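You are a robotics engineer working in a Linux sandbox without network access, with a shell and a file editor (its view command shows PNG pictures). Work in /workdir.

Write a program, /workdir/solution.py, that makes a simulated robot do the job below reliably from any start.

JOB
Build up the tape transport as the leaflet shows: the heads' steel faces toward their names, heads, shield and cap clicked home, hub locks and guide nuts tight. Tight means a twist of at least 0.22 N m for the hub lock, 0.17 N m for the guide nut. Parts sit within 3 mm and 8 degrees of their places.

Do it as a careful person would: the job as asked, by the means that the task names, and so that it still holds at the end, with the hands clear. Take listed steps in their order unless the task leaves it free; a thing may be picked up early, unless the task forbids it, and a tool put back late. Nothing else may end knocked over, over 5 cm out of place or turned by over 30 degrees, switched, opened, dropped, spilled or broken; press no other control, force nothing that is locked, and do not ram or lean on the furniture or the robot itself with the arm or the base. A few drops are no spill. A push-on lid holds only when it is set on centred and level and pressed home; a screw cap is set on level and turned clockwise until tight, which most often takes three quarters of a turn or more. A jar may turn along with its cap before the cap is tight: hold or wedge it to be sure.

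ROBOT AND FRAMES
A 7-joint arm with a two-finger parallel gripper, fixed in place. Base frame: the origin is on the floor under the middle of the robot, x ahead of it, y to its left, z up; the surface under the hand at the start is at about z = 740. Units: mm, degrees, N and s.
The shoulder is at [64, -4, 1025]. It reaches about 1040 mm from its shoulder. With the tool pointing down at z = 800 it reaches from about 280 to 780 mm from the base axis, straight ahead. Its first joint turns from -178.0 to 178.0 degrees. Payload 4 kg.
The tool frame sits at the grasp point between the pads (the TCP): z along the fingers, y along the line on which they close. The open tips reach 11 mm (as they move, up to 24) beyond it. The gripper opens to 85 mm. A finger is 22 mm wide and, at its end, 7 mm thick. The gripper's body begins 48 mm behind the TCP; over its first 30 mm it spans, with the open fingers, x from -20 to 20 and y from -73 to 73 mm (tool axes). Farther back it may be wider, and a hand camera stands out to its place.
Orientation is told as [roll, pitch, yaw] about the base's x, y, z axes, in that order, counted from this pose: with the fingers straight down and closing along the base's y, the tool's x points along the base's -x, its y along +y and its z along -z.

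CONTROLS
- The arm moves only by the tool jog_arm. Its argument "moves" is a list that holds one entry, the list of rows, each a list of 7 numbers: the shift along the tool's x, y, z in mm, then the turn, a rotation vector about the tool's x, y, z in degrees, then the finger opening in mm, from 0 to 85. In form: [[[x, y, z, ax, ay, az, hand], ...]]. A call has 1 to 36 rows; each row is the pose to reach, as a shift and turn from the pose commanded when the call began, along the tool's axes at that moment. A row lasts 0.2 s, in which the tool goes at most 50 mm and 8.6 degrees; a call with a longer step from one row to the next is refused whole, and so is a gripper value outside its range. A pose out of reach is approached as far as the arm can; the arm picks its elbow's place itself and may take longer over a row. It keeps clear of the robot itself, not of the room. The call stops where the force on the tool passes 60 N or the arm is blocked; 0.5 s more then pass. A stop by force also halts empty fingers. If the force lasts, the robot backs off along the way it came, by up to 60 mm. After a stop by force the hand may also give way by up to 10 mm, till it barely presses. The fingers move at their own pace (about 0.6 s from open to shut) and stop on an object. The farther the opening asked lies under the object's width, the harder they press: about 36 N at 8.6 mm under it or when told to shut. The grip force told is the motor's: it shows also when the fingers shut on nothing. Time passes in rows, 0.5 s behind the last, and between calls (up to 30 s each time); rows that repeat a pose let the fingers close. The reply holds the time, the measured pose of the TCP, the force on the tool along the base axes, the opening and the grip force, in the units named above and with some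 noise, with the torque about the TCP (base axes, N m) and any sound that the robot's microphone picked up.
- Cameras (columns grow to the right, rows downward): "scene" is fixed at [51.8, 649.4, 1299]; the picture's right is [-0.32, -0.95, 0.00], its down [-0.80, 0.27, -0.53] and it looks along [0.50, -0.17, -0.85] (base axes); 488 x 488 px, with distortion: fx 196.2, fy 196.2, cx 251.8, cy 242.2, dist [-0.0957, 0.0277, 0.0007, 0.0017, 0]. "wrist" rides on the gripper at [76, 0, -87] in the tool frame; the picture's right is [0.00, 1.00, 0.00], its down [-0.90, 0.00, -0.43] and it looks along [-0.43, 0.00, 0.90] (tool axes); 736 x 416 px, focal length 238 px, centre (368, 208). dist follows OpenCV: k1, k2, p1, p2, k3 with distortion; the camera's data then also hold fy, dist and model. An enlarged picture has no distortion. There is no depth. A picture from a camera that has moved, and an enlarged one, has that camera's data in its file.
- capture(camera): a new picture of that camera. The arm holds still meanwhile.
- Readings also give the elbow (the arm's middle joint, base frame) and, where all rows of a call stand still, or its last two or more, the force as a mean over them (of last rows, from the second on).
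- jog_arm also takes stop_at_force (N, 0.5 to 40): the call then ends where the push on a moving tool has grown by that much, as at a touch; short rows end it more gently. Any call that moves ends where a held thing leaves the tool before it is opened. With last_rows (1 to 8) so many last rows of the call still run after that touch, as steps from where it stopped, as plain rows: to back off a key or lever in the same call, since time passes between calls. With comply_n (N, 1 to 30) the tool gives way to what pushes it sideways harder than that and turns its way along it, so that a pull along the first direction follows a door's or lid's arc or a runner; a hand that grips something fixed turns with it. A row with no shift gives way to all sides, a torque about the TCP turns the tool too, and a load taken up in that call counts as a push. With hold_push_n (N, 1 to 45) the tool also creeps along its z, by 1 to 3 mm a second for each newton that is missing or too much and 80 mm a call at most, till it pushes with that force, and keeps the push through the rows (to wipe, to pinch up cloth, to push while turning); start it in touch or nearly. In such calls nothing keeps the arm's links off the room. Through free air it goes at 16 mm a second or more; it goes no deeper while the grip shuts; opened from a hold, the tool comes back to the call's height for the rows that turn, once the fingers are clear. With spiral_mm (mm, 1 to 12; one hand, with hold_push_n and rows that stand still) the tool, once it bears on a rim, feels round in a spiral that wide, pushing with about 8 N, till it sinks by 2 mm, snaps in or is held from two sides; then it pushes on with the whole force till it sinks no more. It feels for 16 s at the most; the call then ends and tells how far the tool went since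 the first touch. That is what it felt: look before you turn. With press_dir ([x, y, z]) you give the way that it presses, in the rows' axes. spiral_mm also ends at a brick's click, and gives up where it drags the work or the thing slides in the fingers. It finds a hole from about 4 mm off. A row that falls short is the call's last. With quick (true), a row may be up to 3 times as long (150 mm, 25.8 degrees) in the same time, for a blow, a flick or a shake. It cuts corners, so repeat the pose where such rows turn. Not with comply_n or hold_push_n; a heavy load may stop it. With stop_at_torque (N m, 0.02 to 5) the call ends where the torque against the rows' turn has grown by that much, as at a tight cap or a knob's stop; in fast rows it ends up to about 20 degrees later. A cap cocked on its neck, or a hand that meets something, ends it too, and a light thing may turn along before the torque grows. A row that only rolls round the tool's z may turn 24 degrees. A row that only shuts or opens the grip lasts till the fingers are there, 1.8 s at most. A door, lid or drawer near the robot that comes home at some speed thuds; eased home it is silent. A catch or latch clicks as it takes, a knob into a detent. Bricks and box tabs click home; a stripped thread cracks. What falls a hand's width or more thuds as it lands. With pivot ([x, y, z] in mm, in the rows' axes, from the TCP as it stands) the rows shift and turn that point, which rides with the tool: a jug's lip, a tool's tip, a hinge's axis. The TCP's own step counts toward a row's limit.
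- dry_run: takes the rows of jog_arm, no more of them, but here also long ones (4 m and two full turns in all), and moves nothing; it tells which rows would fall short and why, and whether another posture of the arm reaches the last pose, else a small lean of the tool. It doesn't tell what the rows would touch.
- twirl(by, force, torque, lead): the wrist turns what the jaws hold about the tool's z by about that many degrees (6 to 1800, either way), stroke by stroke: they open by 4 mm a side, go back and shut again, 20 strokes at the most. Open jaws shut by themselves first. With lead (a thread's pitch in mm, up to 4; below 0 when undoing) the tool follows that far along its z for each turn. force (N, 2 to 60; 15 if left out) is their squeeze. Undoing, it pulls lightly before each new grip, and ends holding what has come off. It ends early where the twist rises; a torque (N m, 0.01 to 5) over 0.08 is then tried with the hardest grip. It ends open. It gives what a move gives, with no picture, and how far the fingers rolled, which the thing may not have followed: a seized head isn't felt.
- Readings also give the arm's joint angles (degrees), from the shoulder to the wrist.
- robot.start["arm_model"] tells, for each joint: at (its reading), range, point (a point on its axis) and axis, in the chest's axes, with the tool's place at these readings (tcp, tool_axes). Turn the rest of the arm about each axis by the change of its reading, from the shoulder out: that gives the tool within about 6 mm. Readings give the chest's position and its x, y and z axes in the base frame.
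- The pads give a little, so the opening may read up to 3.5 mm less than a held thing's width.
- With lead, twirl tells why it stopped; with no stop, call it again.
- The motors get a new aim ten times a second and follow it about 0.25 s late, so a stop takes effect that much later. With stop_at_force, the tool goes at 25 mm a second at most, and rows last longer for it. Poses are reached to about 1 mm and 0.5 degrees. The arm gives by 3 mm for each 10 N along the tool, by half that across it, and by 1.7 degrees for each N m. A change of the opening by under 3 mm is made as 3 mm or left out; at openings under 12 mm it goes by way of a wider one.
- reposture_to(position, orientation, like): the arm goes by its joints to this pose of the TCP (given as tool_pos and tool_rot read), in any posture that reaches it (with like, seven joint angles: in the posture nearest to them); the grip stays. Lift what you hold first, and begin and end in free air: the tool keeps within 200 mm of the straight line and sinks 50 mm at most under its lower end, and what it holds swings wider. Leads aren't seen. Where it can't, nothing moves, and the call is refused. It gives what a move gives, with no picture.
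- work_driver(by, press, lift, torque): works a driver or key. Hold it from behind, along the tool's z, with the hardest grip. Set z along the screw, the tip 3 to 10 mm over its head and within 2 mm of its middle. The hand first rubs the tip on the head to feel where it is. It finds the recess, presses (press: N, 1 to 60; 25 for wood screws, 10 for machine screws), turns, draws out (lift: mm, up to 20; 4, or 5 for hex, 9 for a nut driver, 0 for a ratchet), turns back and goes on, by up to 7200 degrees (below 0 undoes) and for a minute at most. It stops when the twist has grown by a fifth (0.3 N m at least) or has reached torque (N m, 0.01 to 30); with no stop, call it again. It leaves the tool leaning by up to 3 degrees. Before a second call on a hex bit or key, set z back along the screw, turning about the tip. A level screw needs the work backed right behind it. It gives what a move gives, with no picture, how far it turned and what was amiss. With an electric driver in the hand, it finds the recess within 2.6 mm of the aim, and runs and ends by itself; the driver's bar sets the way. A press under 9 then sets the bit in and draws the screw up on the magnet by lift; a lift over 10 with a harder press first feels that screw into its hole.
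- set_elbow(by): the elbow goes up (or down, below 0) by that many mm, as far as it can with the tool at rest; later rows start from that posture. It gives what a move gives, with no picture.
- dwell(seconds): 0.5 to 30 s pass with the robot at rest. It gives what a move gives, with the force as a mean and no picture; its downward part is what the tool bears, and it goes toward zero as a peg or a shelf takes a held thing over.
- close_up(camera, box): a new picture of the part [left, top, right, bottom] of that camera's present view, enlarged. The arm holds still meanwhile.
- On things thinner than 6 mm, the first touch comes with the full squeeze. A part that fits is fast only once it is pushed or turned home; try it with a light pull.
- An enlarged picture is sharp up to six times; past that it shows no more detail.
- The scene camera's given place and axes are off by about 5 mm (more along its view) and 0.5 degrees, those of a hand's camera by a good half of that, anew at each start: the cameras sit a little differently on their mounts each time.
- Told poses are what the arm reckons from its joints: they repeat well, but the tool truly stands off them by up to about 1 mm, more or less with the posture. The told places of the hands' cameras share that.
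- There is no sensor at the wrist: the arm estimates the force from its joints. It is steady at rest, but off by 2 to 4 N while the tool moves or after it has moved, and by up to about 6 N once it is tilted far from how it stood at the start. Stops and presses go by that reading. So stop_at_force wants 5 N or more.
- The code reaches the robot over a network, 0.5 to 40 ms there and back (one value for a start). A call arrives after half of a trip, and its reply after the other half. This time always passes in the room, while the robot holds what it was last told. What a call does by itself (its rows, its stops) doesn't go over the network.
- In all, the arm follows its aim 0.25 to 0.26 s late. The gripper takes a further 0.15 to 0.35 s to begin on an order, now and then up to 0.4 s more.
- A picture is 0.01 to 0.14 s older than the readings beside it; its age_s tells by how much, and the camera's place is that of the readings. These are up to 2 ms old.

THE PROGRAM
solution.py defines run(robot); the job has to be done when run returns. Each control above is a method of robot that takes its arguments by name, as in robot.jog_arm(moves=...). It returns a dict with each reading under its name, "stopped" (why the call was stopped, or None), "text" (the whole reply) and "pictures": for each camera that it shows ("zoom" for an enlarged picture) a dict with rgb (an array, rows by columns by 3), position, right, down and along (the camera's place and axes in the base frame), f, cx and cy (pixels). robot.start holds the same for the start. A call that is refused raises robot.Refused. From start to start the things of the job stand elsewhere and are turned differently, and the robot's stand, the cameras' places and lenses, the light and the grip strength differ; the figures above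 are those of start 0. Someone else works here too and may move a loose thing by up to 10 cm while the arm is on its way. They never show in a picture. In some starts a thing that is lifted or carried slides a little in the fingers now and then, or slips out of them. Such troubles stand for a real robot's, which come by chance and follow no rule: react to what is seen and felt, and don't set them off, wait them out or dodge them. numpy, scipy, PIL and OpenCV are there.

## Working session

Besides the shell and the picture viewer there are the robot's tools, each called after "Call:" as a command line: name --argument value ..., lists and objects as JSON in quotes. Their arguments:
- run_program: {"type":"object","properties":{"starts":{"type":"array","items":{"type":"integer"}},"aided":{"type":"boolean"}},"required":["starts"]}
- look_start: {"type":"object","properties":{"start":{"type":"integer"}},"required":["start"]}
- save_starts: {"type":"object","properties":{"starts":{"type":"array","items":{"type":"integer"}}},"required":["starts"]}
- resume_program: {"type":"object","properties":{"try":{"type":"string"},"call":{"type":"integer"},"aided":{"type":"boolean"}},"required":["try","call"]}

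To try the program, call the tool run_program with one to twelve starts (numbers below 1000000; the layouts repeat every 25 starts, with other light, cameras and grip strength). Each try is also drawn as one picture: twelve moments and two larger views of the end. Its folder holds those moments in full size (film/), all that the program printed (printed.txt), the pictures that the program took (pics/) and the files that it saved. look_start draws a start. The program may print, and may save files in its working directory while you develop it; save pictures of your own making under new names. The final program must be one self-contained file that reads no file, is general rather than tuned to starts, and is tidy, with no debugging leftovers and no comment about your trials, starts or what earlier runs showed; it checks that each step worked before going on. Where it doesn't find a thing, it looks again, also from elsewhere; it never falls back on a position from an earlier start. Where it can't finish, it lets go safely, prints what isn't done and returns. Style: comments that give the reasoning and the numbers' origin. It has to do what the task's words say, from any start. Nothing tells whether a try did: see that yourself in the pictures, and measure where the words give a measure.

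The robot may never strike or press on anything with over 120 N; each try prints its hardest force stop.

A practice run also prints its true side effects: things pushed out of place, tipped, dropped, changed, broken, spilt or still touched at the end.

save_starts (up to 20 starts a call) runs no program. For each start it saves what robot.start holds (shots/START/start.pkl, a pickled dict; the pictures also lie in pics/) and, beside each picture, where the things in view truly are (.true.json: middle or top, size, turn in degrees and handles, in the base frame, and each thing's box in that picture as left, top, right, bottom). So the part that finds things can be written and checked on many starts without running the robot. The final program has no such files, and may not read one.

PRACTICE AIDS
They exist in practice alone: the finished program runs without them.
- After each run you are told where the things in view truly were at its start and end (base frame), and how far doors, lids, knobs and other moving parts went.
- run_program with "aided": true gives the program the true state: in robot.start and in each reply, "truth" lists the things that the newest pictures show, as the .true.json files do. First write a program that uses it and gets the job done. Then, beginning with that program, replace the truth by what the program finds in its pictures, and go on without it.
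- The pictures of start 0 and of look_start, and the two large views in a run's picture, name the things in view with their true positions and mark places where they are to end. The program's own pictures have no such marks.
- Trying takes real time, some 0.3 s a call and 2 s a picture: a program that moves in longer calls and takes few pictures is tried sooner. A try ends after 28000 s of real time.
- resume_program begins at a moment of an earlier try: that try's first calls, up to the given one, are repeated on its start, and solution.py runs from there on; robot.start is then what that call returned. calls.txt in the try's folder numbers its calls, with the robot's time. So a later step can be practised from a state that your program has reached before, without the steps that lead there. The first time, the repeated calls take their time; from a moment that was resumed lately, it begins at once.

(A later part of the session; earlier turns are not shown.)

Call:
run_program --starts '[25,26,27,28,39,40,41,42,43,44,30,33]'

```text
start 25: the program ran to its end; ended at 1475 s after 745 calls; force stops 0; side effects: none; picture: runs/051_start25/film.png
truly, at the start (base frame, mm): transport deck middle [389.0, 375.0, 794.0], turned -45.0 degrees; reel table middle [276.0, 622.0, 758.0], turned -45.0 degrees; hub adaptor middle [186.0, 725.0, 763.0], turned 64.0 degrees; guide flange middle [214.0, 521.0, 752.0], turned -33.0 degrees; guide flange middle [178.0, 595.0, 752.0], turned -45.0 degrees; guide sleeve middle [143.0, 517.0, 756.0], turned 53.0 degrees; reel table middle [636.0, 262.0, 758.0], turned -45.0 degrees; hub adaptor middle [719.0, 179.0, 763.0], turned -45.0 degrees; guide flange middle [744.0, 322.0, 744.0], turned 88.0 degrees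; guide flange middle [576.0, 130.0, 752.0], turned 172.0 degrees; guide sleeve middle [771.0, 274.0, 748.0], turned -89.0 degrees; pinch roller middle [636.0, 97.0, 756.0], turned -109.0 degrees; hub lock middle [141.0, 637.0, 756.0], turned -75.0 degrees; guide nut middle [18.0, 602.0, 754.0], turned -110.0 degrees; hub lock middle [713.0, 78.0, 756.0], turned -19.0 degrees; guide nut middle [787.0, 143.0, 752.0], turned -101.0 degrees
truly, at the end (base frame, mm): transport deck middle [389.0, 375.0, 794.0], turned -45.0 degrees; reel table middle [365.0, 492.0, 801.0], turned -60.0 degrees; hub adaptor middle [365.0, 492.0, 812.0], turned 49.0 degrees; guide flange middle [249.0, 444.0, 796.0], turned 122.0 degrees; guide flange middle [249.0, 445.0, 820.0], turned -137.0 degrees; reel table middle [506.0, 351.0, 801.0], turned -30.0 degrees; hub adaptor middle [506.0, 351.0, 812.0], turned -15.0 degrees; guide flange middle [459.0, 235.0, 820.0], turned 58.0 degrees; guide flange middle [459.0, 235.0, 796.0], turned -174.0 degrees; guide sleeve middle [459.0, 235.0, 808.0], turned -134.0 degrees; pinch roller middle [380.0, 251.0, 801.0], turned -29.0 degrees; hub lock middle [506.0, 351.0, 835.0], turned 7.0 degrees; guide nut middle [249.0, 444.0, 836.0], turned -65.0 degrees; hub lock middle [365.0, 492.0, 839.0], turned 31.0 degrees; guide nut middle [458.0, 235.0, 836.0], turned 13.0 degrees; head shield middle [361.0, 361.0, 828.0], turned -45.0 degrees
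Setback: the hub lock did not lie right between the fingers
Setback: the hub lock slipped out
Setback: the hub lock is not where it was
Setback: the hub lock slipped out
Setback: the hub lock slipped out
Setback: the play head slipped out
Setback: the shield slipped out
Setback: the guide flange slipped out
Setback: the guide flange is not on its seat
Setback: the guide flange is not where it was
Setback: the guide flange slipped out
Setback: the guide flange slipped out
Setback: the guide flange is not on its seat
Setback: the guide flange is not where it was
Setback: the pinch roller slipped out
Setback: the pinch roller is not on its seat
Setback: the pinch roller is not where it was
All parts are fitted.

start 26: the program ran to its end; ended at 1182 s after 400 calls; force stops 0; side effects: none; picture: runs/051_start26/film.png
truly, at the start (base frame, mm): transport deck middle [490.0, 40.0, 794.0], turned -90.0 degrees; reel table middle [585.0, 295.0, 758.0], turned -90.0 degrees; hub adaptor middle [555.0, 491.0, 761.0], turned -99.0 degrees; guide flange middle [497.0, 275.0, 752.0], turned -90.0 degrees; guide flange middle [459.0, 370.0, 752.0], turned 44.0 degrees; guide sleeve middle [439.0, 310.0, 756.0], turned -90.0 degrees; reel table middle [585.0, -215.0, 758.0], turned -90.0 degrees; hub adaptor middle [585.0, -332.0, 763.0], turned -90.0 degrees; guide flange middle [450.0, -182.0, 752.0], turned 138.0 degrees; guide flange middle [423.0, -451.0, 744.0], turned -46.0 degrees; guide sleeve middle [573.0, -421.0, 750.0], turned -175.0 degrees; pinch roller middle [439.0, -240.0, 756.0], turned -20.0 degrees; hub lock middle [346.0, 479.0, 756.0], turned 153.0 degrees; guide nut middle [458.0, 479.0, 754.0], turned -93.0 degrees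; hub lock middle [506.0, -246.0, 756.0], turned 88.0 degrees; guide nut middle [657.0, -329.0, 750.0], turned -76.0 degrees
truly, at the end (base frame, mm): transport deck middle [490.0, 40.0, 794.0], turned -90.0 degrees; reel table middle [556.0, 140.0, 801.0], turned -105.0 degrees; hub adaptor middle [556.0, 139.0, 812.0], turned 139.0 degrees; guide flange middle [497.0, 275.0, 752.0], turned -90.0 degrees; guide flange middle [459.0, 370.0, 752.0], turned 44.0 degrees; guide sleeve middle [439.0, 310.0, 756.0], turned -90.0 degrees; reel table middle [556.0, -60.0, 801.0], turned -75.0 degrees; hub adaptor middle [556.0, -60.0, 812.0], turned -60.0 degrees; guide flange middle [450.0, -182.0, 752.0], turned 138.0 degrees; guide flange middle [423.0, -451.0, 744.0], turned -46.0 degrees; guide sleeve middle [573.0, -421.0, 750.0], turned -175.0 degrees; pinch roller middle [439.0, -240.0, 756.0], turned -20.0 degrees; hub lock middle [556.0, -60.0, 839.0], turned 93.0 degrees; guide nut middle [458.0, 479.0, 754.0], turned -93.0 degrees; hub lock middle [556.0, 140.0, 839.0], turned 131.0 degrees; guide nut middle [657.0, -329.0, 750.0], turned -76.0 degrees
Setback: the hub adaptor slipped out
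Setback: the hub adaptor is not on its seat
Setback: the record head did not lie right between the fingers
Setback: the record head slipped out
Setback: no way was found to take the record head
Setback: no way was found to take the record head
Setback: no way was found to take the record head
Setback: no way was found to take the record head
Setback: no way was found to take the record head
Setback: no way was found to take the record head
Setback: no way was found to take the record head
Setback: no way was found to take the record head
Setback: no way was found to take the record head
Setback: no way was found to take the record head
Setback: no way was found to take the record head
Setback: no way was found to take the record head
Setback: no way was found to take the record head
Setback: no way was found to take the record head
Setback: no way was found to take the record head
Setback: no way was found to take the record head
Setback: no way was found to take the record head
Setback: no way was found to take the record head
Not fitted: record head, play head, shield, guide flange, guide flange, guide sleeve, guide sleeve, guide flange, guide flange, guide nut, guide nut, pinch roller, cap

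start 27: the program ran to its end; ended at 2656 s after 825 calls; force stops 0; side effects: none; picture: runs/051_start27/film.png
truly, at the start (base frame, mm): transport deck middle [435.0, 342.0, 791.0], turned 45.0 degrees; reel table middle [311.0, 587.0, 758.0], turned -45.0 degrees; hub adaptor middle [248.0, 670.0, 763.0], turned -33.0 degrees; guide flange middle [264.0, 480.0, 752.0], turned -126.0 degrees; guide flange middle [129.0, 580.0, 752.0], turned 144.0 degrees; guide sleeve middle [208.0, 588.0, 756.0], turned 171.0 degrees; reel table middle [670.0, 307.0, 758.0], turned 36.0 degrees; hub adaptor middle [754.0, 144.0, 763.0], turned -45.0 degrees; guide flange middle [589.0, 223.0, 752.0], turned 126.0 degrees; guide flange middle [880.0, 136.0, 744.0], turned 154.0 degrees; guide sleeve middle [840.0, 205.0, 748.0], turned -118.0 degrees; pinch roller middle [648.0, 37.0, 756.0], turned 144.0 degrees; hub lock middle [39.0, 550.0, 756.0], turned -28.0 degrees; guide nut middle [172.0, 622.0, 754.0], turned -158.0 degrees; hub lock middle [787.0, 25.0, 748.0], turned -57.0 degrees; guide nut middle [775.0, 219.0, 751.0], turned 47.0 degrees
truly, at the end (base frame, mm): transport deck middle [436.0, 342.0, 791.0], turned 45.0 degrees; reel table middle [318.0, 319.0, 800.0], turned -60.0 degrees; hub adaptor middle [318.0, 320.0, 811.0], turned -123.0 degrees; guide flange middle [260.0, 477.0, 752.0], turned -124.0 degrees; guide flange middle [129.0, 580.0, 752.0], turned 144.0 degrees; guide sleeve middle [208.0, 588.0, 756.0], turned 171.0 degrees; reel table middle [460.0, 460.0, 796.0], turned 52.0 degrees; hub adaptor middle [460.0, 460.0, 807.0], turned -15.0 degrees; guide flange middle [589.0, 223.0, 752.0], turned 126.0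 degrees; guide flange middle [880.0, 136.0, 744.0], turned 154.0 degrees; guide sleeve middle [840.0, 205.0, 748.0], turned -118.0 degrees; pinch roller middle [648.0, 37.0, 756.0], turned 144.0 degrees; hub lock middle [319.0, 320.0, 838.0], turned 18.0 degrees; guide nut middle [172.0, 622.0, 754.0], turned -158.0 degrees; hub lock middle [461.0, 460.0, 834.0], turned -13.0 degrees; guide nut middle [776.0, 219.0, 751.0], turned 47.0 degrees
Setback: the erase head slipped out
Setback: the erase head is not where it was
Setback: the erase head is not where it was
Setback: the erase head is not where it was
Setback: the erase head is not where it was
Setback: the erase head is not where it was
Setback: the erase head is not where it was
Setback: the erase head is not where it was
Setback: the erase head is not where it was
Setback: the erase head is not where it was
Setback: the erase head is not where it was
Setback: the erase head is not where it was
Setback: the erase head is not where it was
Setback: the record head slipped out
Setback: the play head slipped out
Setback: the play head is not where it was
Setback: the play head is not where it was
Setback: the play head is not where it was
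Setback: the play head is not where it was
Setback: the play head is not where it was
Setback: the play head is not where it was
Setback: the play head is not where it was
Setback: the play head is not where it was
Setback: the play head is not where it was
Setback: the play head is not where it was
Setback: the play head is not where it was
Setback: the play head is not where it was
Setback: the play head is not where it was
Setback: the play head is not where it was
Setback: the play head is not where it was
Setback: the play head is not where it was
Setback: the play head is not where it was
Setback: the play head is not where it was
Setback: the play head is not where it was
Not fitted: play head, shield, guide flange, guide flange, guide sleeve, guide sleeve, guide flange, guide flange, guide nut, guide nut, pinch roller, cap

start 28: the program ran to its end; ended at 1633 s after 657 calls; force stops 0; side effects: none; picture: runs/051_start28/film.png
truly, at the start (base frame, mm): transport deck middle [424.0, 410.0, 794.0], turned -45.0 degrees; reel table middle [327.0, 670.0, 758.0], turned 44.0 degrees; hub adaptor middle [221.0, 802.0, 763.0], turned 73.0 degrees; guide flange middle [233.0, 532.0, 752.0], turned -97.0 degrees; guide flange middle [214.0, 631.0, 752.0], turned -45.0 degrees; guide sleeve middle [197.0, 565.0, 756.0], turned -45.0 degrees; reel table middle [672.0, 297.0, 758.0], turned -45.0 degrees; hub adaptor middle [743.0, 190.0, 763.0], turned 62.0 degrees; guide flange middle [593.0, 218.0, 752.0], turned -166.0 degrees; guide flange middle [848.0, 228.0, 748.0], turned 59.0 degrees; guide sleeve middle [617.0, 142.0, 756.0], turned 90.0 degrees; pinch roller middle [665.0, 108.0, 756.0], turned -118.0 degrees; hub lock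 middle [262.0, 725.0, 756.0], turned 34.0 degrees; guide nut middle [41.0, 643.0, 754.0], turned 28.0 degrees; hub lock middle [774.0, 52.0, 748.0], turned 5.0 degrees; guide nut middle [834.0, 149.0, 746.0], turned 105.0 degrees
truly, at the end (base frame, mm): transport deck middle [424.0, 410.0, 794.0], turned -45.0 degrees; reel table middle [400.0, 527.0, 801.0], turned 10.0 degrees; hub adaptor middle [400.0, 528.0, 812.0], turned 13.0 degrees; guide flange middle [233.0, 532.0, 752.0], turned -97.0 degrees; guide flange middle [214.0, 631.0, 752.0], turned -45.0 degrees; guide sleeve middle [197.0, 565.0, 756.0], turned -45.0 degrees; reel table middle [541.0, 386.0, 801.0], turned -28.0 degrees; hub adaptor middle [542.0, 386.0, 812.0], turned 79.0 degrees; guide flange middle [593.0, 218.0, 752.0], turned -166.0 degrees; guide flange middle [849.0, 229.0, 744.0], turned 59.0 degrees; guide sleeve middle [617.0, 142.0, 756.0], turned 90.0 degrees; pinch roller middle [665.0, 108.0, 756.0], turned -118.0 degrees; hub lock middle [400.0, 528.0, 839.0], turned 21.0 degrees; guide nut middle [41.0, 644.0, 754.0], turned 28.0 degrees; hub lock middle [542.0, 386.0, 839.0], turned 28.0 degrees; black erase head middle [366.0, 425.0, 803.0], turned -45.0 degrees
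Setback: the reel table slipped out
Setback: the reel table slipped out
Setback: the reel table slipped out
Setback: the reel table is not on its seat
Setback: the reel table is not where it was
Setback: the reel table slipped out
Setback: the hub adaptor slipped out
Setback: the hub lock slipped out
Setback: the hub lock slipped out
Setback: the record head slipped out
Setback: the record head is not on its seat
Setback: the record head is not where it was
Setback: the shield slipped out
Setback: the shield is not where it was
Setback: the shield is not where it was
Setback: the shield is not where it was
Setback: the shield is not where it was
Setback: no way was found to take the shield
Setback: no way was found to take the shield
Setback: no way was found to take the shield
Setback: no way was found to take the shield
Setback: no way was found to take the shield
Setback: no way was found to take the shield
Setback: no way was found to take the shield
Setback: no way was found to take the shield
Setback: no way was found to take the shield
Setback: no way was found to take the shield
Setback: no way was found to take the shield
Setback: no way was found to take the shield
Setback: no way was found to take the shield
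Setback: no way was found to take the shield
Setback: no way was found to take the shield
Not fitted: shield, guide flange, guide flange, guide sleeve, guide sleeve, guide flange, guide flange, guide nut, guide nut, pinch roller, cap

start 39: the program ran to its end; ended at 1178 s after 613 calls; force stops 0; side effects: none; picture: runs/051_start39/film.png
truly, at the start (base frame, mm): transport deck middle [334.0, -349.0, 794.0], turned -135.0 degrees; reel table middle [622.0, -276.0, 758.0], turned -135.0 degrees; hub adaptor middle [747.0, -188.0, 763.0], turned 176.0 degrees; guide flange middle [546.0, -228.0, 752.0], turned -135.0 degrees; guide flange middle [638.0, -42.0, 752.0], turned -133.0 degrees; guide sleeve middle [602.0, -73.0, 756.0], turned 38.0 degrees; reel table middle [262.0, -636.0, 758.0], turned -135.0 degrees; hub adaptor middle [149.0, -861.0, 755.0], turned 142.0 degrees; guide flange middle [360.0, -650.0, 744.0], turned -36.0 degrees; guide flange middle [-18.0, -689.0, 744.0], turned -152.0 degrees; guide sleeve middle [131.0, -602.0, 756.0], turned 61.0 degrees; pinch roller middle [229.0, -799.0, 748.0], turned -135.0 degrees; hub lock middle [690.0, -71.0, 753.0], turned -75.0 degrees; guide nut middle [523.0, -171.0, 754.0], turned 85.0 degrees; hub lock middle [175.0, -711.0, 756.0], turned 163.0 degrees; guide nut middle [253.0, -744.0, 751.0], turned -167.0 degrees
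truly, at the end (base frame, mm): transport deck middle [334.0, -350.0, 794.0], turned -135.0 degrees; reel table middle [451.0, -325.0, 801.0], turned -150.0 degrees; hub adaptor middle [451.0, -325.0, 812.0], turned 162.0 degrees; guide flange middle [403.0, -209.0, 796.0], turned -29.0 degrees; guide flange middle [403.0, -209.0, 820.0], turned -164.0 degrees; reel table middle [310.0, -466.0, 801.0], turned -120.0 degrees; hub adaptor middle [309.0, -467.0, 812.0], turned 112.0 degrees; guide flange middle [194.0, -419.0, 796.0], turned 23.0 degrees; guide flange middle [194.0, -419.0, 820.0], turned -105.0 degrees; pinch roller middle [209.0, -341.0, 801.0], turned 120.0 degrees; hub lock middle [451.0, -326.0, 839.0], turned -155.0 degrees; guide nut middle [403.0, -210.0, 836.0], turned 74.0 degrees; hub lock middle [310.0, -467.0, 839.0], turned -168.0 degrees; guide nut middle [194.0, -419.0, 836.0], turned 96.0 degrees; black erase head middle [348.0, -291.0, 803.0], turned -135.0 degrees; red record head middle [319.0, -321.0, 803.0], turned -136.0 degrees
Setback: the guide flange slipped out
Setback: the guide flange is not on its seat
Setback: the guide flange is not where it was
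All parts are fitted.

start 40: the program ran to its end; ended at 1263 s after 527 calls; force stops 0; side effects: none; picture: runs/051_start40/film.png
truly, at the start (base frame, mm): transport deck middle [424.0, 410.0, 794.0], turned -45.0 degrees; reel table middle [346.0, 677.0, 758.0], turned 39.0 degrees; hub adaptor middle [204.0, 788.0, 763.0], turned -56.0 degrees; guide flange middle [233.0, 530.0, 752.0], turned -15.0 degrees; guide flange middle [19.0, 633.0, 750.0], turned -14.0 degrees; guide sleeve middle [236.0, 604.0, 756.0], turned 69.0 degrees; reel table middle [672.0, 297.0, 758.0], turned -45.0 degrees; hub adaptor middle [806.0, 274.0, 760.0], turned 116.0 degrees; guide flange middle [595.0, 249.0, 752.0], turned -45.0 degrees; guide flange middle [666.0, 78.0, 752.0], turned -85.0 degrees; guide sleeve middle [584.0, 170.0, 756.0], turned -157.0 degrees; pinch roller middle [733.0, 6.0, 748.0], turned 81.0 degrees; hub lock middle [129.0, 709.0, 756.0], turned 46.0 degrees; guide nut middle [114.0, 656.0, 754.0], turned 74.0 degrees; hub lock middle [747.0, 153.0, 756.0], turned 134.0 degrees; guide nut middle [741.0, 349.0, 746.0], turned -141.0 degrees
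truly, at the end (base frame, mm): transport deck middle [424.0, 410.0, 794.0], turned -45.0 degrees; reel table middle [400.0, 527.0, 801.0], turned 39.0 degrees; hub adaptor middle [400.0, 528.0, 812.0], turned -159.0 degrees; guide flange middle [233.0, 530.0, 752.0], turned -15.0 degrees; guide flange middle [18.0, 634.0, 750.0], turned -15.0 degrees; guide sleeve middle [236.0, 604.0, 756.0], turned 69.0 degrees; reel table middle [542.0, 387.0, 801.0], turned -30.0 degrees; hub adaptor middle [542.0, 387.0, 812.0], turned 176.0 degrees; guide flange middle [595.0, 249.0, 752.0], turned -45.0 degrees; guide flange middle [666.0, 78.0, 752.0], turned -85.0 degrees; guide sleeve middle [584.0, 170.0, 756.0], turned -157.0 degrees; pinch roller middle [733.0, 6.0, 748.0], turned 81.0 degrees; hub lock middle [400.0, 528.0, 839.0], turned -13.0 degrees; guide nut middle [114.0, 656.0, 754.0], turned 74.0 degrees; hub lock middle [542.0, 386.0, 839.0], turned -178.0 degrees; guide nut middle [741.0, 349.0, 746.0], turned -141.0 degrees
Setback: the hub adaptor slipped out
Setback: the hub adaptor is not on its seat
Setback: the hub adaptor is not where it was
Setback: the hub adaptor slipped out
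Setback: the hub lock slipped out
Setback: the hub lock slipped out
Setback: the hub lock is not on its seat
Setback: the record head slipped out
Setback: no record head was found
Setback: no record head was found
Setback: no record head was found
Setback: no record head was found
Not fitted: record head, play head, shield, guide flange, guide flange, guide sleeve, guide sleeve, guide flange, guide flange, guide nut, guide nut, pinch roller, cap

start 41: the program ran to its end; ended at 1446 s after 505 calls; force stops 0; side effects: none; picture: runs/051_start41/film.png
truly, at the start (base frame, mm): transport deck middle [424.0, 339.0, 794.0], turned -45.0 degrees; reel table middle [311.0, 587.0, 758.0], turned -45.0 degrees; hub adaptor middle [230.0, 688.0, 763.0], turned -69.0 degrees; guide flange middle [231.0, 490.0, 752.0], turned -140.0 degrees; guide flange middle [213.0, 560.0, 752.0], turned -45.0 degrees; guide sleeve middle [82.0, 587.0, 756.0], turned -169.0 degrees; reel table middle [672.0, 226.0, 758.0], turned -45.0 degrees; hub adaptor middle [853.0, 189.0, 755.0], turned -22.0 degrees; guide flange middle [732.0, 315.0, 744.0], turned 130.0 degrees; guide flange middle [748.0, 47.0, 752.0], turned 33.0 degrees; guide sleeve middle [790.0, 57.0, 750.0], turned -143.0 degrees; pinch roller middle [625.0, 103.0, 756.0], turned -74.0 degrees; hub lock middle [114.0, 645.0, 756.0], turned 109.0 degrees; guide nut middle [141.0, 519.0, 754.0], turned -176.0 degrees; hub lock middle [677.0, 68.0, 756.0], turned -24.0 degrees; guide nut middle [723.0, -63.0, 746.0], turned -74.0 degrees
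truly, at the end (base frame, mm): transport deck middle [424.0, 340.0, 794.0], turned -45.0 degrees; reel table middle [400.0, 457.0, 801.0], turned -45.0 degrees; hub adaptor middle [542.0, 316.0, 812.0], turned -180.0 degrees; guide flange middle [231.0, 490.0, 752.0], turned -140.0 degrees; guide flange middle [213.0, 560.0, 752.0], turned -45.0 degrees; guide sleeve middle [82.0, 587.0, 756.0], turned -169.0 degrees; reel table middle [542.0, 315.0, 801.0], turned -29.0 degrees; hub adaptor middle [400.0, 457.0, 812.0], turned -37.0 degrees; guide flange middle [732.0, 315.0, 744.0], turned 130.0 degrees; guide flange middle [748.0, 47.0, 752.0], turned 33.0 degrees; guide sleeve middle [790.0, 57.0, 750.0], turned -143.0 degrees; pinch roller middle [625.0, 103.0, 756.0], turned -74.0 degrees; hub lock middle [400.0, 457.0, 839.0], turned 79.0 degrees; guide nut middle [141.0, 519.0, 754.0], turned -176.0 degrees; hub lock middle [542.0, 316.0, 839.0], turned 6.0 degrees; guide nut middle [723.0, -63.0, 746.0], turned -74.0 degrees
Setback: the hub adaptor has moved
Setback: the hub adaptor is not where it was
Setback: the hub adaptor slipped out
Setback: the hub adaptor is not on its seat
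Setback: the hub adaptor is not where it was
Setback: the erase head slipped out
Setback: the erase head slipped out
Setback: the erase head slipped out
Setback: the erase head is not where it was
Setback: the erase head is not where it was
Setback: the erase head slipped out
Setback: the erase head is not on its seat
Setback: the erase head is not where it was
Setback: the erase head slipped out
Setback: no way was found to take the erase head
Setback: no way was found to take the erase head
Setback: no way was found to take the erase head
Setback: no way was found to take the erase head
Setback: no way was found to take the erase head
Setback: no way was found to take the erase head
Setback: no way was found to take the erase head
Setback: no way was found to take the erase head
Setback: no way was found to take the erase head
Setback: no way was found to take the erase head
Setback: no way was found to take the erase head
Not fitted: erase head, record head, play head, shield, guide flange, guide flange, guide sleeve, guide sleeve, guide flange, guide flange, guide nut, guide nut, pinch roller, cap

start 42: the program ran to its end; ended at 2443 s after 1279 calls; force stops 0; side effects: tr pinch cap is still touched; picture: runs/051_start42/film.png
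truly, at the start (base frame, mm): transport deck middle [424.0, 339.0, 794.0], turned -45.0 degrees; reel table middle [339.0, 593.0, 758.0], turned 134.0 degrees; hub adaptor middle [214.0, 723.0, 763.0], turned 47.0 degrees; guide flange middle [287.0, 518.0, 752.0], turned -18.0 degrees; guide flange middle [105.0, 580.0, 752.0], turned -131.0 degrees; guide sleeve middle [167.0, 497.0, 756.0], turned -81.0 degrees; reel table middle [672.0, 215.0, 758.0], turned -45.0 degrees; hub adaptor middle [754.0, 144.0, 763.0], turned -45.0 degrees; guide flange middle [578.0, 190.0, 752.0], turned -80.0 degrees; guide flange middle [668.0, -19.0, 752.0], turned -102.0 degrees; guide sleeve middle [792.0, 25.0, 748.0], turned -16.0 degrees; pinch roller middle [699.0, 92.0, 756.0], turned 83.0 degrees; hub lock middle [258.0, 650.0, 756.0], turned 81.0 degrees; guide nut middle [179.0, 664.0, 754.0], turned 44.0 degrees; hub lock middle [835.0, 209.0, 748.0], turned -103.0 degrees; guide nut middle [845.0, 103.0, 746.0], turned -24.0 degrees
truly, at the end (base frame, mm): transport deck middle [425.0, 340.0, 794.0], turned -45.0 degrees; reel table middle [401.0, 457.0, 801.0], turned 134.0 degrees; hub adaptor middle [400.0, 457.0, 812.0], turned 33.0 degrees; guide flange middle [285.0, 409.0, 796.0], turned -107.0 degrees; guide flange middle [285.0, 409.0, 820.0], turned -161.0 degrees; reel table middle [542.0, 316.0, 801.0], turned -30.0 degrees; hub adaptor middle [542.0, 316.0, 812.0], turned -30.0 degrees; guide flange middle [494.0, 200.0, 796.0], turned -21.0 degrees; guide flange middle [494.0, 200.0, 820.0], turned -71.0 degrees; pinch roller middle [417.0, 215.0, 801.0], turned 96.0 degrees; hub lock middle [401.0, 457.0, 839.0], turned 53.0 degrees; guide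 nut middle [285.0, 409.0, 836.0], turned 3.0 degrees; hub lock middle [542.0, 316.0, 839.0], turned -151.0 degrees; guide nut middle [494.0, 200.0, 836.0], turned 48.0 degrees; head shield middle [397.0, 326.0, 828.0], turned -45.0 degrees; roller cap middle [575.0, 133.0, 993.0], turned -114.0 degrees
Setback: the hub lock slipped out
Setback: the hub lock slipped out
Setback: the hub lock is not on its seat
Setback: the hub lock is not where it was
Setback: the erase head slipped out
Setback: the erase head has moved
Setback: the erase head is not where it was
Setback: the play head slipped out
Setback: the play head slipped out
Setback: the play head slipped out
Setback: the guide flange slipped out
Setback: the guide flange slipped out
Setback: the guide sleeve slipped out
Setback: the guide nut slipped out
Setback: the guide nut is not on its seat
Setback: the guide nut is not where it was
Setback: the guide nut slipped out
Setback: the guide nut slipped out
Setback: the cap slipped out
Setback: the cap slipped out
Setback: something lies on the chosen spot
Setback: something lies on the chosen spot
Setback: something lies on the chosen spot
Setback: something lies on the chosen spot
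Setback: something lies on the chosen spot
Setback: something lies on the chosen spot
Setback: something lies on the chosen spot
Setback: something lies on the chosen spot
Setback: something lies on the chosen spot
Setback: something lies on the chosen spot
Setback: something lies on the chosen spot
Setback: something lies on the chosen spot
Setback: something lies on the chosen spot
Setback: something lies on the chosen spot
Setback: something lies on the chosen spot
Setback: something lies on the chosen spot
Setback: something lies on the chosen spot
Setback: something lies on the chosen spot
Setback: something lies on the chosen spot
Setback: something lies on the chosen spot
Setback: something lies on the chosen spot
Setback: something lies on the chosen spot
Setback: something lies on the chosen spot
Setback: something lies on the chosen spot
Setback: something lies on the chosen spot
Setback: something lies on the chosen spot
Setback: something lies on the chosen spot
Setback: something lies on the chosen spot
Setback: something lies on the chosen spot
Setback: something lies on the chosen spot
Setback: something lies on the chosen spot
Setback: something lies on the chosen spot
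Setback: something lies on the chosen spot
Setback: something lies on the chosen spot
Setback: something lies on the chosen spot
Setback: something lies on the chosen spot
Setback: something lies on the chosen spot
Setback: something lies on the chosen spot
Not fitted: cap

start 43: the program ran to its end; ended at 1716 s after 574 calls; force stops 0; side effects: none; picture: runs/051_start43/film.png
truly, at the start (base frame, mm): transport deck middle [400.0, 354.0, 794.0], turned 43.0 degrees; reel table middle [276.0, 622.0, 758.0], turned -45.0 degrees; hub adaptor middle [114.0, 694.0, 763.0], turned -155.0 degrees; guide flange middle [228.0, 546.0, 752.0], turned -45.0 degrees; guide flange middle [69.0, 604.0, 752.0], turned -145.0 degrees; guide sleeve middle [5.0, 592.0, 756.0], turned 10.0 degrees; reel table middle [636.0, 262.0, 758.0], turned -45.0 degrees; hub adaptor middle [801.0, 235.0, 759.0], turned -41.0 degrees; guide flange middle [409.0, 112.0, 750.0], turned 108.0 degrees; guide flange middle [629.0, 146.0, 752.0], turned 84.0 degrees; guide sleeve middle [743.0, 44.0, 748.0], turned -132.0 degrees; pinch roller middle [648.0, 84.0, 756.0], turned 141.0 degrees; hub lock middle [150.0, 518.0, 756.0], turned -169.0 degrees; guide nut middle [158.0, 772.0, 753.0], turned 7.0 degrees; hub lock middle [754.0, 137.0, 756.0], turned 25.0 degrees; guide nut middle [738.0, 300.0, 746.0], turned 138.0 degrees
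truly, at the end (base frame, mm): transport deck middle [400.0, 354.0, 794.0], turned 43.0 degrees; reel table middle [282.0, 335.0, 801.0], turned -62.0 degrees; hub adaptor middle [282.0, 335.0, 812.0], turned 46.0 degrees; guide flange middle [227.0, 546.0, 752.0], turned -44.0 degrees; guide flange middle [69.0, 604.0, 752.0], turned -145.0 degrees; guide sleeve middle [5.0, 592.0, 756.0], turned 10.0 degrees; reel table middle [429.0, 470.0, 801.0], turned -18.0 degrees; hub adaptor middle [429.0, 469.0, 812.0], turned -63.0 degrees; guide flange middle [408.0, 111.0, 749.0], turned 108.0 degrees; guide flange middle [629.0, 146.0, 752.0], turned 84.0 degrees; guide sleeve middle [743.0, 44.0, 748.0], turned -132.0 degrees; pinch roller middle [648.0, 84.0, 756.0], turned 141.0 degrees; hub lock middle [282.0, 335.0, 839.0], turned 173.0 degrees; guide nut middle [158.0, 773.0, 752.0], turned 9.0 degrees; hub lock middle [430.0, 470.0, 835.0], turned 81.0 degrees; guide nut middle [738.0, 300.0, 746.0], turned 138.0 degrees
Setback: the reel table slipped out
Setback: the hub adaptor slipped out
Setback: the hub lock slipped out
Setback: the hub lock is not on its seat
Setback: the hub lock is not where it was
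Setback: the erase head slipped out
Setback: the erase head slipped out
Setback: the erase head is not on its seat
Setback: the erase head is not where it was
Setback: the erase head slipped out
Setback: the erase head slipped out
Setback: the erase head is not on its seat
Setback: the erase head is not where it was
Setback: the erase head is not where it was
Setback: the erase head is not where it was
Setback: the erase head is not where it was
Setback: the erase head is not where it was
Setback: the erase head is not where it was
Setback: the erase head is not where it was
Setback: the erase head is not where it was
Setback: the erase head is not where it was
Setback: the erase head is not where it was
Setback: the erase head is not where it was
Setback: the erase head is not where it was
Setback: the erase head is not where it was
Not fitted: erase head, record head, play head, shield, guide flange, guide flange, guide sleeve, guide sleeve, guide flange, guide flange, guide nut, guide nut, pinch roller, cap

start 44: the program ran to its end; ended at 1630 s after 669 calls; force stops 0; side effects: tr record on the floor; picture: runs/051_start44/film.png
truly, at the start (base frame, mm): transport deck middle [460.0, 375.0, 794.0], turned -45.0 degrees; reel table middle [346.0, 622.0, 758.0], turned -45.0 degrees; hub adaptor middle [294.0, 707.0, 763.0], turned 44.0 degrees; guide flange middle [298.0, 546.0, 752.0], turned -45.0 degrees; guide flange middle [54.0, 599.0, 750.0], turned 34.0 degrees; guide sleeve middle [109.0, 631.0, 756.0], turned -5.0 degrees; reel table middle [707.0, 262.0, 758.0], turned -45.0 degrees; hub adaptor middle [878.0, 207.0, 760.0], turned -99.0 degrees; guide flange middle [598.0, 215.0, 752.0], turned 43.0 degrees; guide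 flange middle [791.0, 140.0, 752.0], turned 30.0 degrees; guide sleeve middle [604.0, 137.0, 756.0], turned -100.0 degrees; pinch roller middle [749.0, 37.0, 755.0], turned -102.0 degrees; hub lock middle [194.0, 654.0, 756.0], turned -45.0 degrees; guide nut middle [135.0, 684.0, 751.0], turned -136.0 degrees; hub lock middle [688.0, 124.0, 756.0], turned -131.0 degrees; guide nut middle [674.0, 55.0, 754.0], turned 156.0 degrees
truly, at the end (base frame, mm): transport deck middle [460.0, 375.0, 794.0], turned -45.0 degrees; reel table middle [435.0, 492.0, 801.0], turned -45.0 degrees; hub adaptor middle [435.0, 492.0, 812.0], turned 3.0 degrees; guide flange middle [298.0, 546.0, 752.0], turned -45.0 degrees; guide flange middle [54.0, 600.0, 750.0], turned 33.0 degrees; guide sleeve middle [109.0, 631.0, 756.0], turned -5.0 degrees; reel table middle [577.0, 351.0, 801.0], turned -44.0 degrees; hub adaptor middle [577.0, 351.0, 812.0], turned -5.0 degrees; guide flange middle [598.0, 215.0, 752.0], turned 43.0 degrees; guide flange middle [791.0, 140.0, 752.0], turned 30.0 degrees; guide sleeve middle [604.0, 137.0, 756.0], turned -100.0 degrees; pinch roller middle [749.0, 37.0, 755.0], turned -103.0 degrees; hub lock middle [436.0, 492.0, 839.0], turned -45.0 degrees; guide nut middle [135.0, 684.0, 751.0], turned -135.0 degrees; hub lock middle [577.0, 351.0, 839.0], turned 0.0 degrees; guide nut middle [674.0, 55.0, 754.0], turned 156.0 degrees
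Setback: the reel table slipped out
Setback: the reel table slipped out
Setback: the reel table slipped out
Setback: the hub adaptor slipped out
Setback: the hub adaptor slipped out
Setback: the hub adaptor slipped out
Setback: the hub lock slipped out
Setback: the hub lock slipped out
Setback: the record head slipped out
Setback: the record head slipped out
Setback: the record head is not where it was
Setback: no record head was found
Setback: the record head is not where it was
Setback: no record head was found
Setback: the record head is not where it was
Setback: no record head was found
Not fitted: record head, play head, shield, guide flange, guide flange, guide sleeve, guide sleeve, guide flange, guide flange, guide nut, guide nut, pinch roller, cap

start 30: the program ran to its end; ended at 2469 s after 1057 calls; force stops 0; side effects: none; picture: runs/051_start30/film.png
truly, at the start (base frame, mm): transport deck middle [452.0, 344.0, 791.0], turned -128.0 degrees; reel table middle [346.0, 552.0, 758.0], turned -45.0 degrees; hub adaptor middle [266.0, 650.0, 763.0], turned -58.0 degrees; guide flange middle [304.0, 464.0, 752.0], turned 148.0 degrees; guide flange middle [216.0, 507.0, 752.0], turned -84.0 degrees; guide sleeve middle [207.0, 438.0, 756.0], turned 127.0 degrees; reel table middle [707.0, 191.0, 758.0], turned -45.0 degrees; hub adaptor middle [790.0, 108.0, 763.0], turned -45.0 degrees; guide flange middle [754.0, 294.0, 744.0], turned -138.0 degrees; guide flange middle [723.0, 52.0, 752.0], turned 6.0 degrees; guide sleeve middle [901.0, 136.0, 748.0], turned -120.0 degrees; pinch roller middle [757.0, -77.0, 748.0], turned -37.0 degrees; hub lock middle [177.0, 614.0, 756.0], turned -107.0 degrees; guide nut middle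 [108.0, 581.0, 753.0], turned -64.0 degrees; hub lock middle [822.0, -37.0, 748.0], turned -84.0 degrees; guide nut middle [665.0, 29.0, 754.0], turned -45.0 degrees
truly, at the end (base frame, mm): transport deck middle [453.0, 344.0, 791.0], turned -128.0 degrees; reel table middle [444.0, 225.0, 800.0], turned -68.0 degrees; hub adaptor middle [445.0, 226.0, 811.0], turned -96.0 degrees; guide flange middle [504.0, 492.0, 790.0], turned 141.0 degrees; guide flange middle [324.0, 258.0, 796.0], turned 176.0 degrees; guide sleeve middle [503.0, 492.0, 802.0], turned 134.0 degrees; reel table middle [567.0, 384.0, 796.0], turned -27.0 degrees; hub adaptor middle [567.0, 384.0, 807.0], turned -23.0 degrees; guide flange middle [504.0, 492.0, 814.0], turned -114.0 degrees; guide flange middle [324.0, 258.0, 820.0], turned 59.0 degrees; guide sleeve middle [323.0, 258.0, 808.0], turned -23.0 degrees; pinch roller middle [328.0, 337.0, 800.0], turned -30.0 degrees; hub lock middle [567.0, 384.0, 833.0], turned -143.0 degrees; guide nut middle [504.0, 493.0, 830.0], turned -176.0 degrees; hub lock middle [445.0, 226.0, 838.0], turned -1.0 degrees; guide nut middle [324.0, 258.0, 837.0], turned 8.0 degrees
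Setback: the reel table slipped out
Setback: the reel table slipped out
Setback: the hub lock slipped out
Setback: the erase head slipped out
Setback: the erase head slipped out
Setback: the record head slipped out
Setback: the play head slipped out
Setback: the play head is not where it was
Setback: the play head is not where it was
Setback: the play head is not where it was
Setback: the play head is not where it was
Setback: the play head is not where it was
Setback: the play head is not where it was
Setback: the play head is not where it was
Setback: the play head is not where it was
Setback: the play head is not where it was
Setback: the play head is not where it was
Setback: the play head is not where it was
Setback: the play head is not where it was
Setback: the guide flange slipped out
Setback: the guide flange slipped out
Setback: the pinch roller slipped out
All parts are fitted.

start 33: the program ran to its end; ended at 1997 s after 924 calls; force stops 0; side effects: none; picture: runs/051_start33/film.png
truly, at the start (base frame, mm): transport deck middle [495.0, 269.0, 794.0], turned -45.0 degrees; reel table middle [382.0, 516.0, 758.0], turned -45.0 degrees; hub adaptor middle [267.0, 652.0, 763.0], turned 124.0 degrees; guide flange middle [321.0, 400.0, 752.0], turned 97.0 degrees; guide flange middle [284.0, 489.0, 752.0], turned -45.0 degrees; guide sleeve middle [209.0, 594.0, 756.0], turned -22.0 degrees; reel table middle [742.0, 156.0, 758.0], turned -45.0 degrees; hub adaptor middle [819.0, -119.0, 755.0], turned -131.0 degrees; guide flange middle [740.0, -149.0, 744.0], turned -133.0 degrees; guide flange middle [969.0, 44.0, 744.0], turned -154.0 degrees; guide sleeve middle [906.0, 65.0, 756.0], turned -153.0 degrees; pinch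 roller middle [649.0, 23.0, 756.0], turned -139.0 degrees; hub lock middle [230.0, 548.0, 756.0], turned -45.0 degrees; guide nut middle [220.0, 475.0, 754.0], turned -45.0 degrees; hub lock middle [815.0, 84.0, 756.0], turned -158.0 degrees; guide nut middle [862.0, -42.0, 746.0], turned 52.0 degrees
truly, at the end (base frame, mm): transport deck middle [495.0, 269.0, 794.0], turned -45.0 degrees; reel table middle [471.0, 386.0, 801.0], turned -61.0 degrees; hub adaptor middle [471.0, 386.0, 812.0], turned 94.0 degrees; guide flange middle [355.0, 338.0, 796.0], turned 88.0 degrees; guide flange middle [355.0, 338.0, 820.0], turned -60.0 degrees; guide sleeve middle [356.0, 338.0, 808.0], turned -54.0 degrees; reel table middle [612.0, 244.0, 801.0], turned -5.0 degrees; hub adaptor middle [612.0, 245.0, 812.0], turned -70.0 degrees; guide flange middle [565.0, 129.0, 796.0], turned -101.0 degrees; guide flange middle [564.0, 129.0, 820.0], turned -80.0 degrees; pinch roller middle [487.0, 145.0, 801.0], turned -124.0 degrees; hub lock middle [471.0, 386.0, 839.0], turned -75.0 degrees; guide nut middle [355.0, 338.0, 836.0], turned -73.0 degrees; hub lock middle [613.0, 245.0, 839.0], turned -128.0 degrees; guide nut middle [564.0, 129.0, 836.0], turned 111.0 degrees; head shield middle [467.0, 255.0, 828.0], turned -45.0 degrees
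Setback: the reel table slipped out
Setback: the reel table is not on its seat
Setback: the reel table is not where it was
Setback: the hub adaptor slipped out
Setback: the play head slipped out
Setback: the play head slipped out
Setback: the play head is not on its seat
Setback: the play head is not where it was
Setback: the guide flange is not where it was
Setback: the guide nut slipped out
Setback: the guide nut is not on its seat
Setback: the guide nut is not where it was
Setback: the cap slipped out
Setback: the cap is not on its seat
Setback: the cap is not where it was
Setback: the cap is not where it was
Setback: no way was found to take the cap
Setback: no way was found to take the cap
Setback: no way was found to take the cap
Setback: no way was found to take the cap
Setback: no way was found to take the cap
Setback: no way was found to take the cap
Setback: no way was found to take the cap
Setback: no way was found to take the cap
Setback: no way was found to take the cap
Setback: no way was found to take the cap
Setback: no way was found to take the cap
Setback: no way was found to take the cap
Setback: no way was found to take the cap
Setback: no way was found to take the cap
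Setback: no way was found to take the cap
Setback: no way was found to take the cap
Not fitted: cap
```

```bash
cd /workdir && for s in 26 28 41 33 42; do echo "== $s"; python3 dev/s.py 051_start$s | grep -v "search; lacking" | awk '/TESTDROP/{buf=""} {buf=buf $0 "\n"} END{printf "%s", buf}' | head -14 | cut -c1-200; done
```

```text
== 26
    TESTDROP record head 3 36 [451.38 211.34 873.76]
   SETBACK the record head slipped out t=600 call=283 F=[ 0.3 -0.5 -0.8] w=15.1 the held thing left the tool [462.8 199.7 875.4]
051 rechea i0.61/0.54 MV6 up0.00
052 rechea i0.59/0.44 MV6 up0.00
   SETBACK no way was found to take the record head t=646 call=300 F=[ 1.1 -1.9 -0.8] w=85.3 [404.9 247.9 843.1]
053 rechea i0.61/0.41 up0.00
   SETBACK no way was found to take the record head t=680 call=305 F=[ 1.4 -1.2 0. ] w=85.3 [380.3 240.4 842.2]
054 rechea i0.58/0.42 up-0.00
   SETBACK no way was found to take the record head t=706 call=310 F=[0.9 0.1 0.9] w=85.3 [389.6 233.5 842. ]
055 rechea i0.59/0.41 up-0.00
   SETBACK no way was found to take the record head t=731 call=315 F=[ 1.4 -0.1 -0.3] w=85.3 [380.5 240.5 842. ]
056 rechea i0.61/0.47 up0.00
   SETBACK no way was found to take the record head t=757 call=320 F=[ 2.3 -0.6 0.2] w=85.3 [389.9 233.8 842.1]
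057 rechea i0.60/0.41 up0.00
== 28
    TESTDROP shield 13 32 [526.43 245.52 890.24]
   SETBACK the shield slipped out t=986 call=487 F=[-0.7 0.3 -1.1] w=25.2 the held thing left the tool [518.2 259.9 891. ]
084 shi i0.25/0.24 MV4 up0.11
085 shi i0.22/0.20 MV9 up0.06
086 shi i0.23/0.21 MV9 up0.05
   SETBACK the shield is not where it was t=1065 call=507 F=[-1.6 -1.4 -0.1] w=84.7 [555.9 242.1 849.7]
088 shi i0.25/0.24 MV30
089 shi i0.22/0.20 MV25
090 shi i0.21/0.20 MV28
   SETBACK the shield is not where it was t=1174 call=532 F=[-1.3 0.7 -1.3] w=84.7 [529.7 238.9 871.1]
092 shi i0.22/0.22 MV19 up0.78
093 shi i0.15/0.15 MV47
   SETBACK the shield is not where it was t=1241 call=547 F=[ 0.2 1.7 -0.2] w=84.7 [496.2 217.3 885.8]
095 shi i0.21/0.21 MV31 up0.09
== 41
    TESTDROP erase head 26 32 [375.32 343.71 896.2 ]
   SETBACK the erase head slipped out t=1004 call=395 F=[1.4 3.9 0.5] w=15.0 the held thing left the tool [374.5 343.3 881.7]
   v.21(-0.1,1.9,8.1)
   SETBACK the erase head is not on its seat t=1015 call=401 F=[0.1 1.1 1.7] w=84.7 [360.1 357.7 888.3]
070 erahea i0.20/0.18 MV25 up0.87
   SETBACK the erase head is not where it was t=1025 call=408 F=[-0.6 1.4 0.3] w=84.7 [369.9 353.2 888.4]
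072 erahea i0.71/0.69
073 erahea i0.67/0.60
074 erahea i0.66/0.58 L53/38 >mat
   SETBACK the erase head slipped out t=1155 call=443 F=[-0.5 0.1 1.7] w=12.2 stopped in row 6: the held thing left the tool; the commanded pose is now t [566.5 152.9 823.5] heard: thud
077 erahea i0.64/0.40 up0.48
   SETBACK no way was found to take the erase head t=1180 call=454 F=[-0.2 1.3 1.7] w=85.0 [495.2 133.4 845.8]
078 erahea i0.59 up0.47
   SETBACK no way was found to take the erase head t=1207 call=459 F=[0.4 0.6 2. ] w=85.0 [496.8 122.8 845.5]
== 33
    TESTDROP cap 8 13 [485.92 143.72 875.54]
   SETBACK the cap slipped out t=1642 call=803 F=[-0.8 -0.8 1.2] w=13.2 the held thing left the tool [485.4 143.3 875.5]
   v.19
   SETBACK the cap is not on its seat t=1650 call=809 F=[ 1.2 -1.2 -0.9] w=85.2 [463.4 142.4 897.3]
149 cap i0.11/0.10 MV17
   SETBACK the cap is not where it was t=1658 call=814 F=[-1.1 0.3 -0.1] w=85.2 [491.2 141. 900.1]
151 cap i0.06/0.05 MV33 up0.30
   SETBACK the cap is not where it was t=1678 call=823 F=[1.3 0.2 2.6] w=85.2 [590.4 71.6 844.5]
153 cap i0.68/0.60 up-0.23
154 cap i0.68/0.57 up-0.23
155 cap i0.68/0.55 up-0.23
   SETBACK no way was found to take the cap t=1747 call=848 F=[ 1.1 -0.8 0.2] w=85.2 [558.4 96.8 885. ]
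156 cap i0.66/0.46 up-0.22
   SETBACK no way was found to take the cap t=1771 call=853 F=[1. 0.4 0.1] w=85.2 [538.5 102.9 883. ]
== 42
    TESTDROP cap 2 8 [620.05 64.61 804.42]
   SETBACK the cap slipped out t=1729 call=830 F=[-0.6 -0.3 1.2] w=13.2 the held thing left the tool [619.1 65.6 790.5]
   h.48(-12.4,-0.0) p6.6 p6.7
   SETBACK something lies on the chosen spot t=1750 call=843 F=[-1.2 0.3 3.6] w=13.5 stopped in row 7: the force on the tool changed by as much as was asked; th [574.7 134.7 786.4]
   h.34(-1.2,-0.0) p6.6 p6.7
   SETBACK something lies on the chosen spot t=1770 call=856 F=[ 0.9 -0.2 3.2] w=13.5 stopped in row 7: the force on the tool changed by as much as was asked; th [576.1 129.3 786.4]
   h.35 p6.8 p6.8
   SETBACK something lies on the chosen spot t=1790 call=868 F=[-0.6 0.8 3.2] w=13.5 stopped in row 7: the force on the tool changed by as much as was asked; th [576.3 129.8 786.5]
   h.32 p6.7 p6.7
   SETBACK something lies on the chosen spot t=1811 call=881 F=[-0.1 0.6 2.8] w=13.5 stopped in row 7: the force on the tool changed by as much as was asked; th [576.4 130.2 786.4]
   h.33 p6.7 p6.8
   SETBACK something lies on the chosen spot t=1831 call=894 F=[0.2 0.1 3.2] w=13.5 stopped in row 7: the force on the tool changed by as much as was asked; th [575.6 129.7 786.5]
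   h.31 p6.8 p6.8
   SETBACK something lies on the chosen spot t=1849 call=904 F=[-0.1 0.3 3.6] w=13.5 stopped in row 7: the force on the tool changed by as much as was asked; th [576.6 129.6 786.5]
```

```bash
cd /workdir && cat dev/v.py; ls runs/051_start28/d1*.jpg | head -8; python3 dev/v.py 051_start26:53 051_start28:84,100 051_start41:78 051_start33:156 051_start42:$(ls runs/051_start42/ | grep hold.jpg | tail -38 | head -1 | cut -c2-4)
```

```text
import cv2,glob,numpy as np,sys
def g(r,n):
    im=cv2.imread(glob.glob(f'/workdir/runs/{r}/d{n:03d}_*.jpg')[0]); return im[:,-1472:] if im.shape[1]>=1472 else np.hstack([im,im*0])
ims=[]
for a in sys.argv[1:]:
    r,ns=a.split(':'); ims+=[cv2.resize(g(r,int(n)),None,fx=0.5,fy=0.5,interpolation=cv2.INTER_AREA) for n in ns.split(',')]
if len(ims)%2: ims.append(ims[0]*0)
cv2.imwrite('/tmp/a.png',np.vstack([np.hstack(ims[i:i+2]) for i in range(0,len(ims),2)]))
runs/051_start28/d100_inspect.jpg
runs/051_start28/d101_inspect.jpg
runs/051_start28/d102_inspect.jpg
runs/051_start28/d103_inspect.jpg
runs/051_start28/d104_inspect.jpg
runs/051_start28/d105_inspect.jpg
runs/051_start28/d106_inspect.jpg
runs/051_start28/d107_inspect.jpg
```

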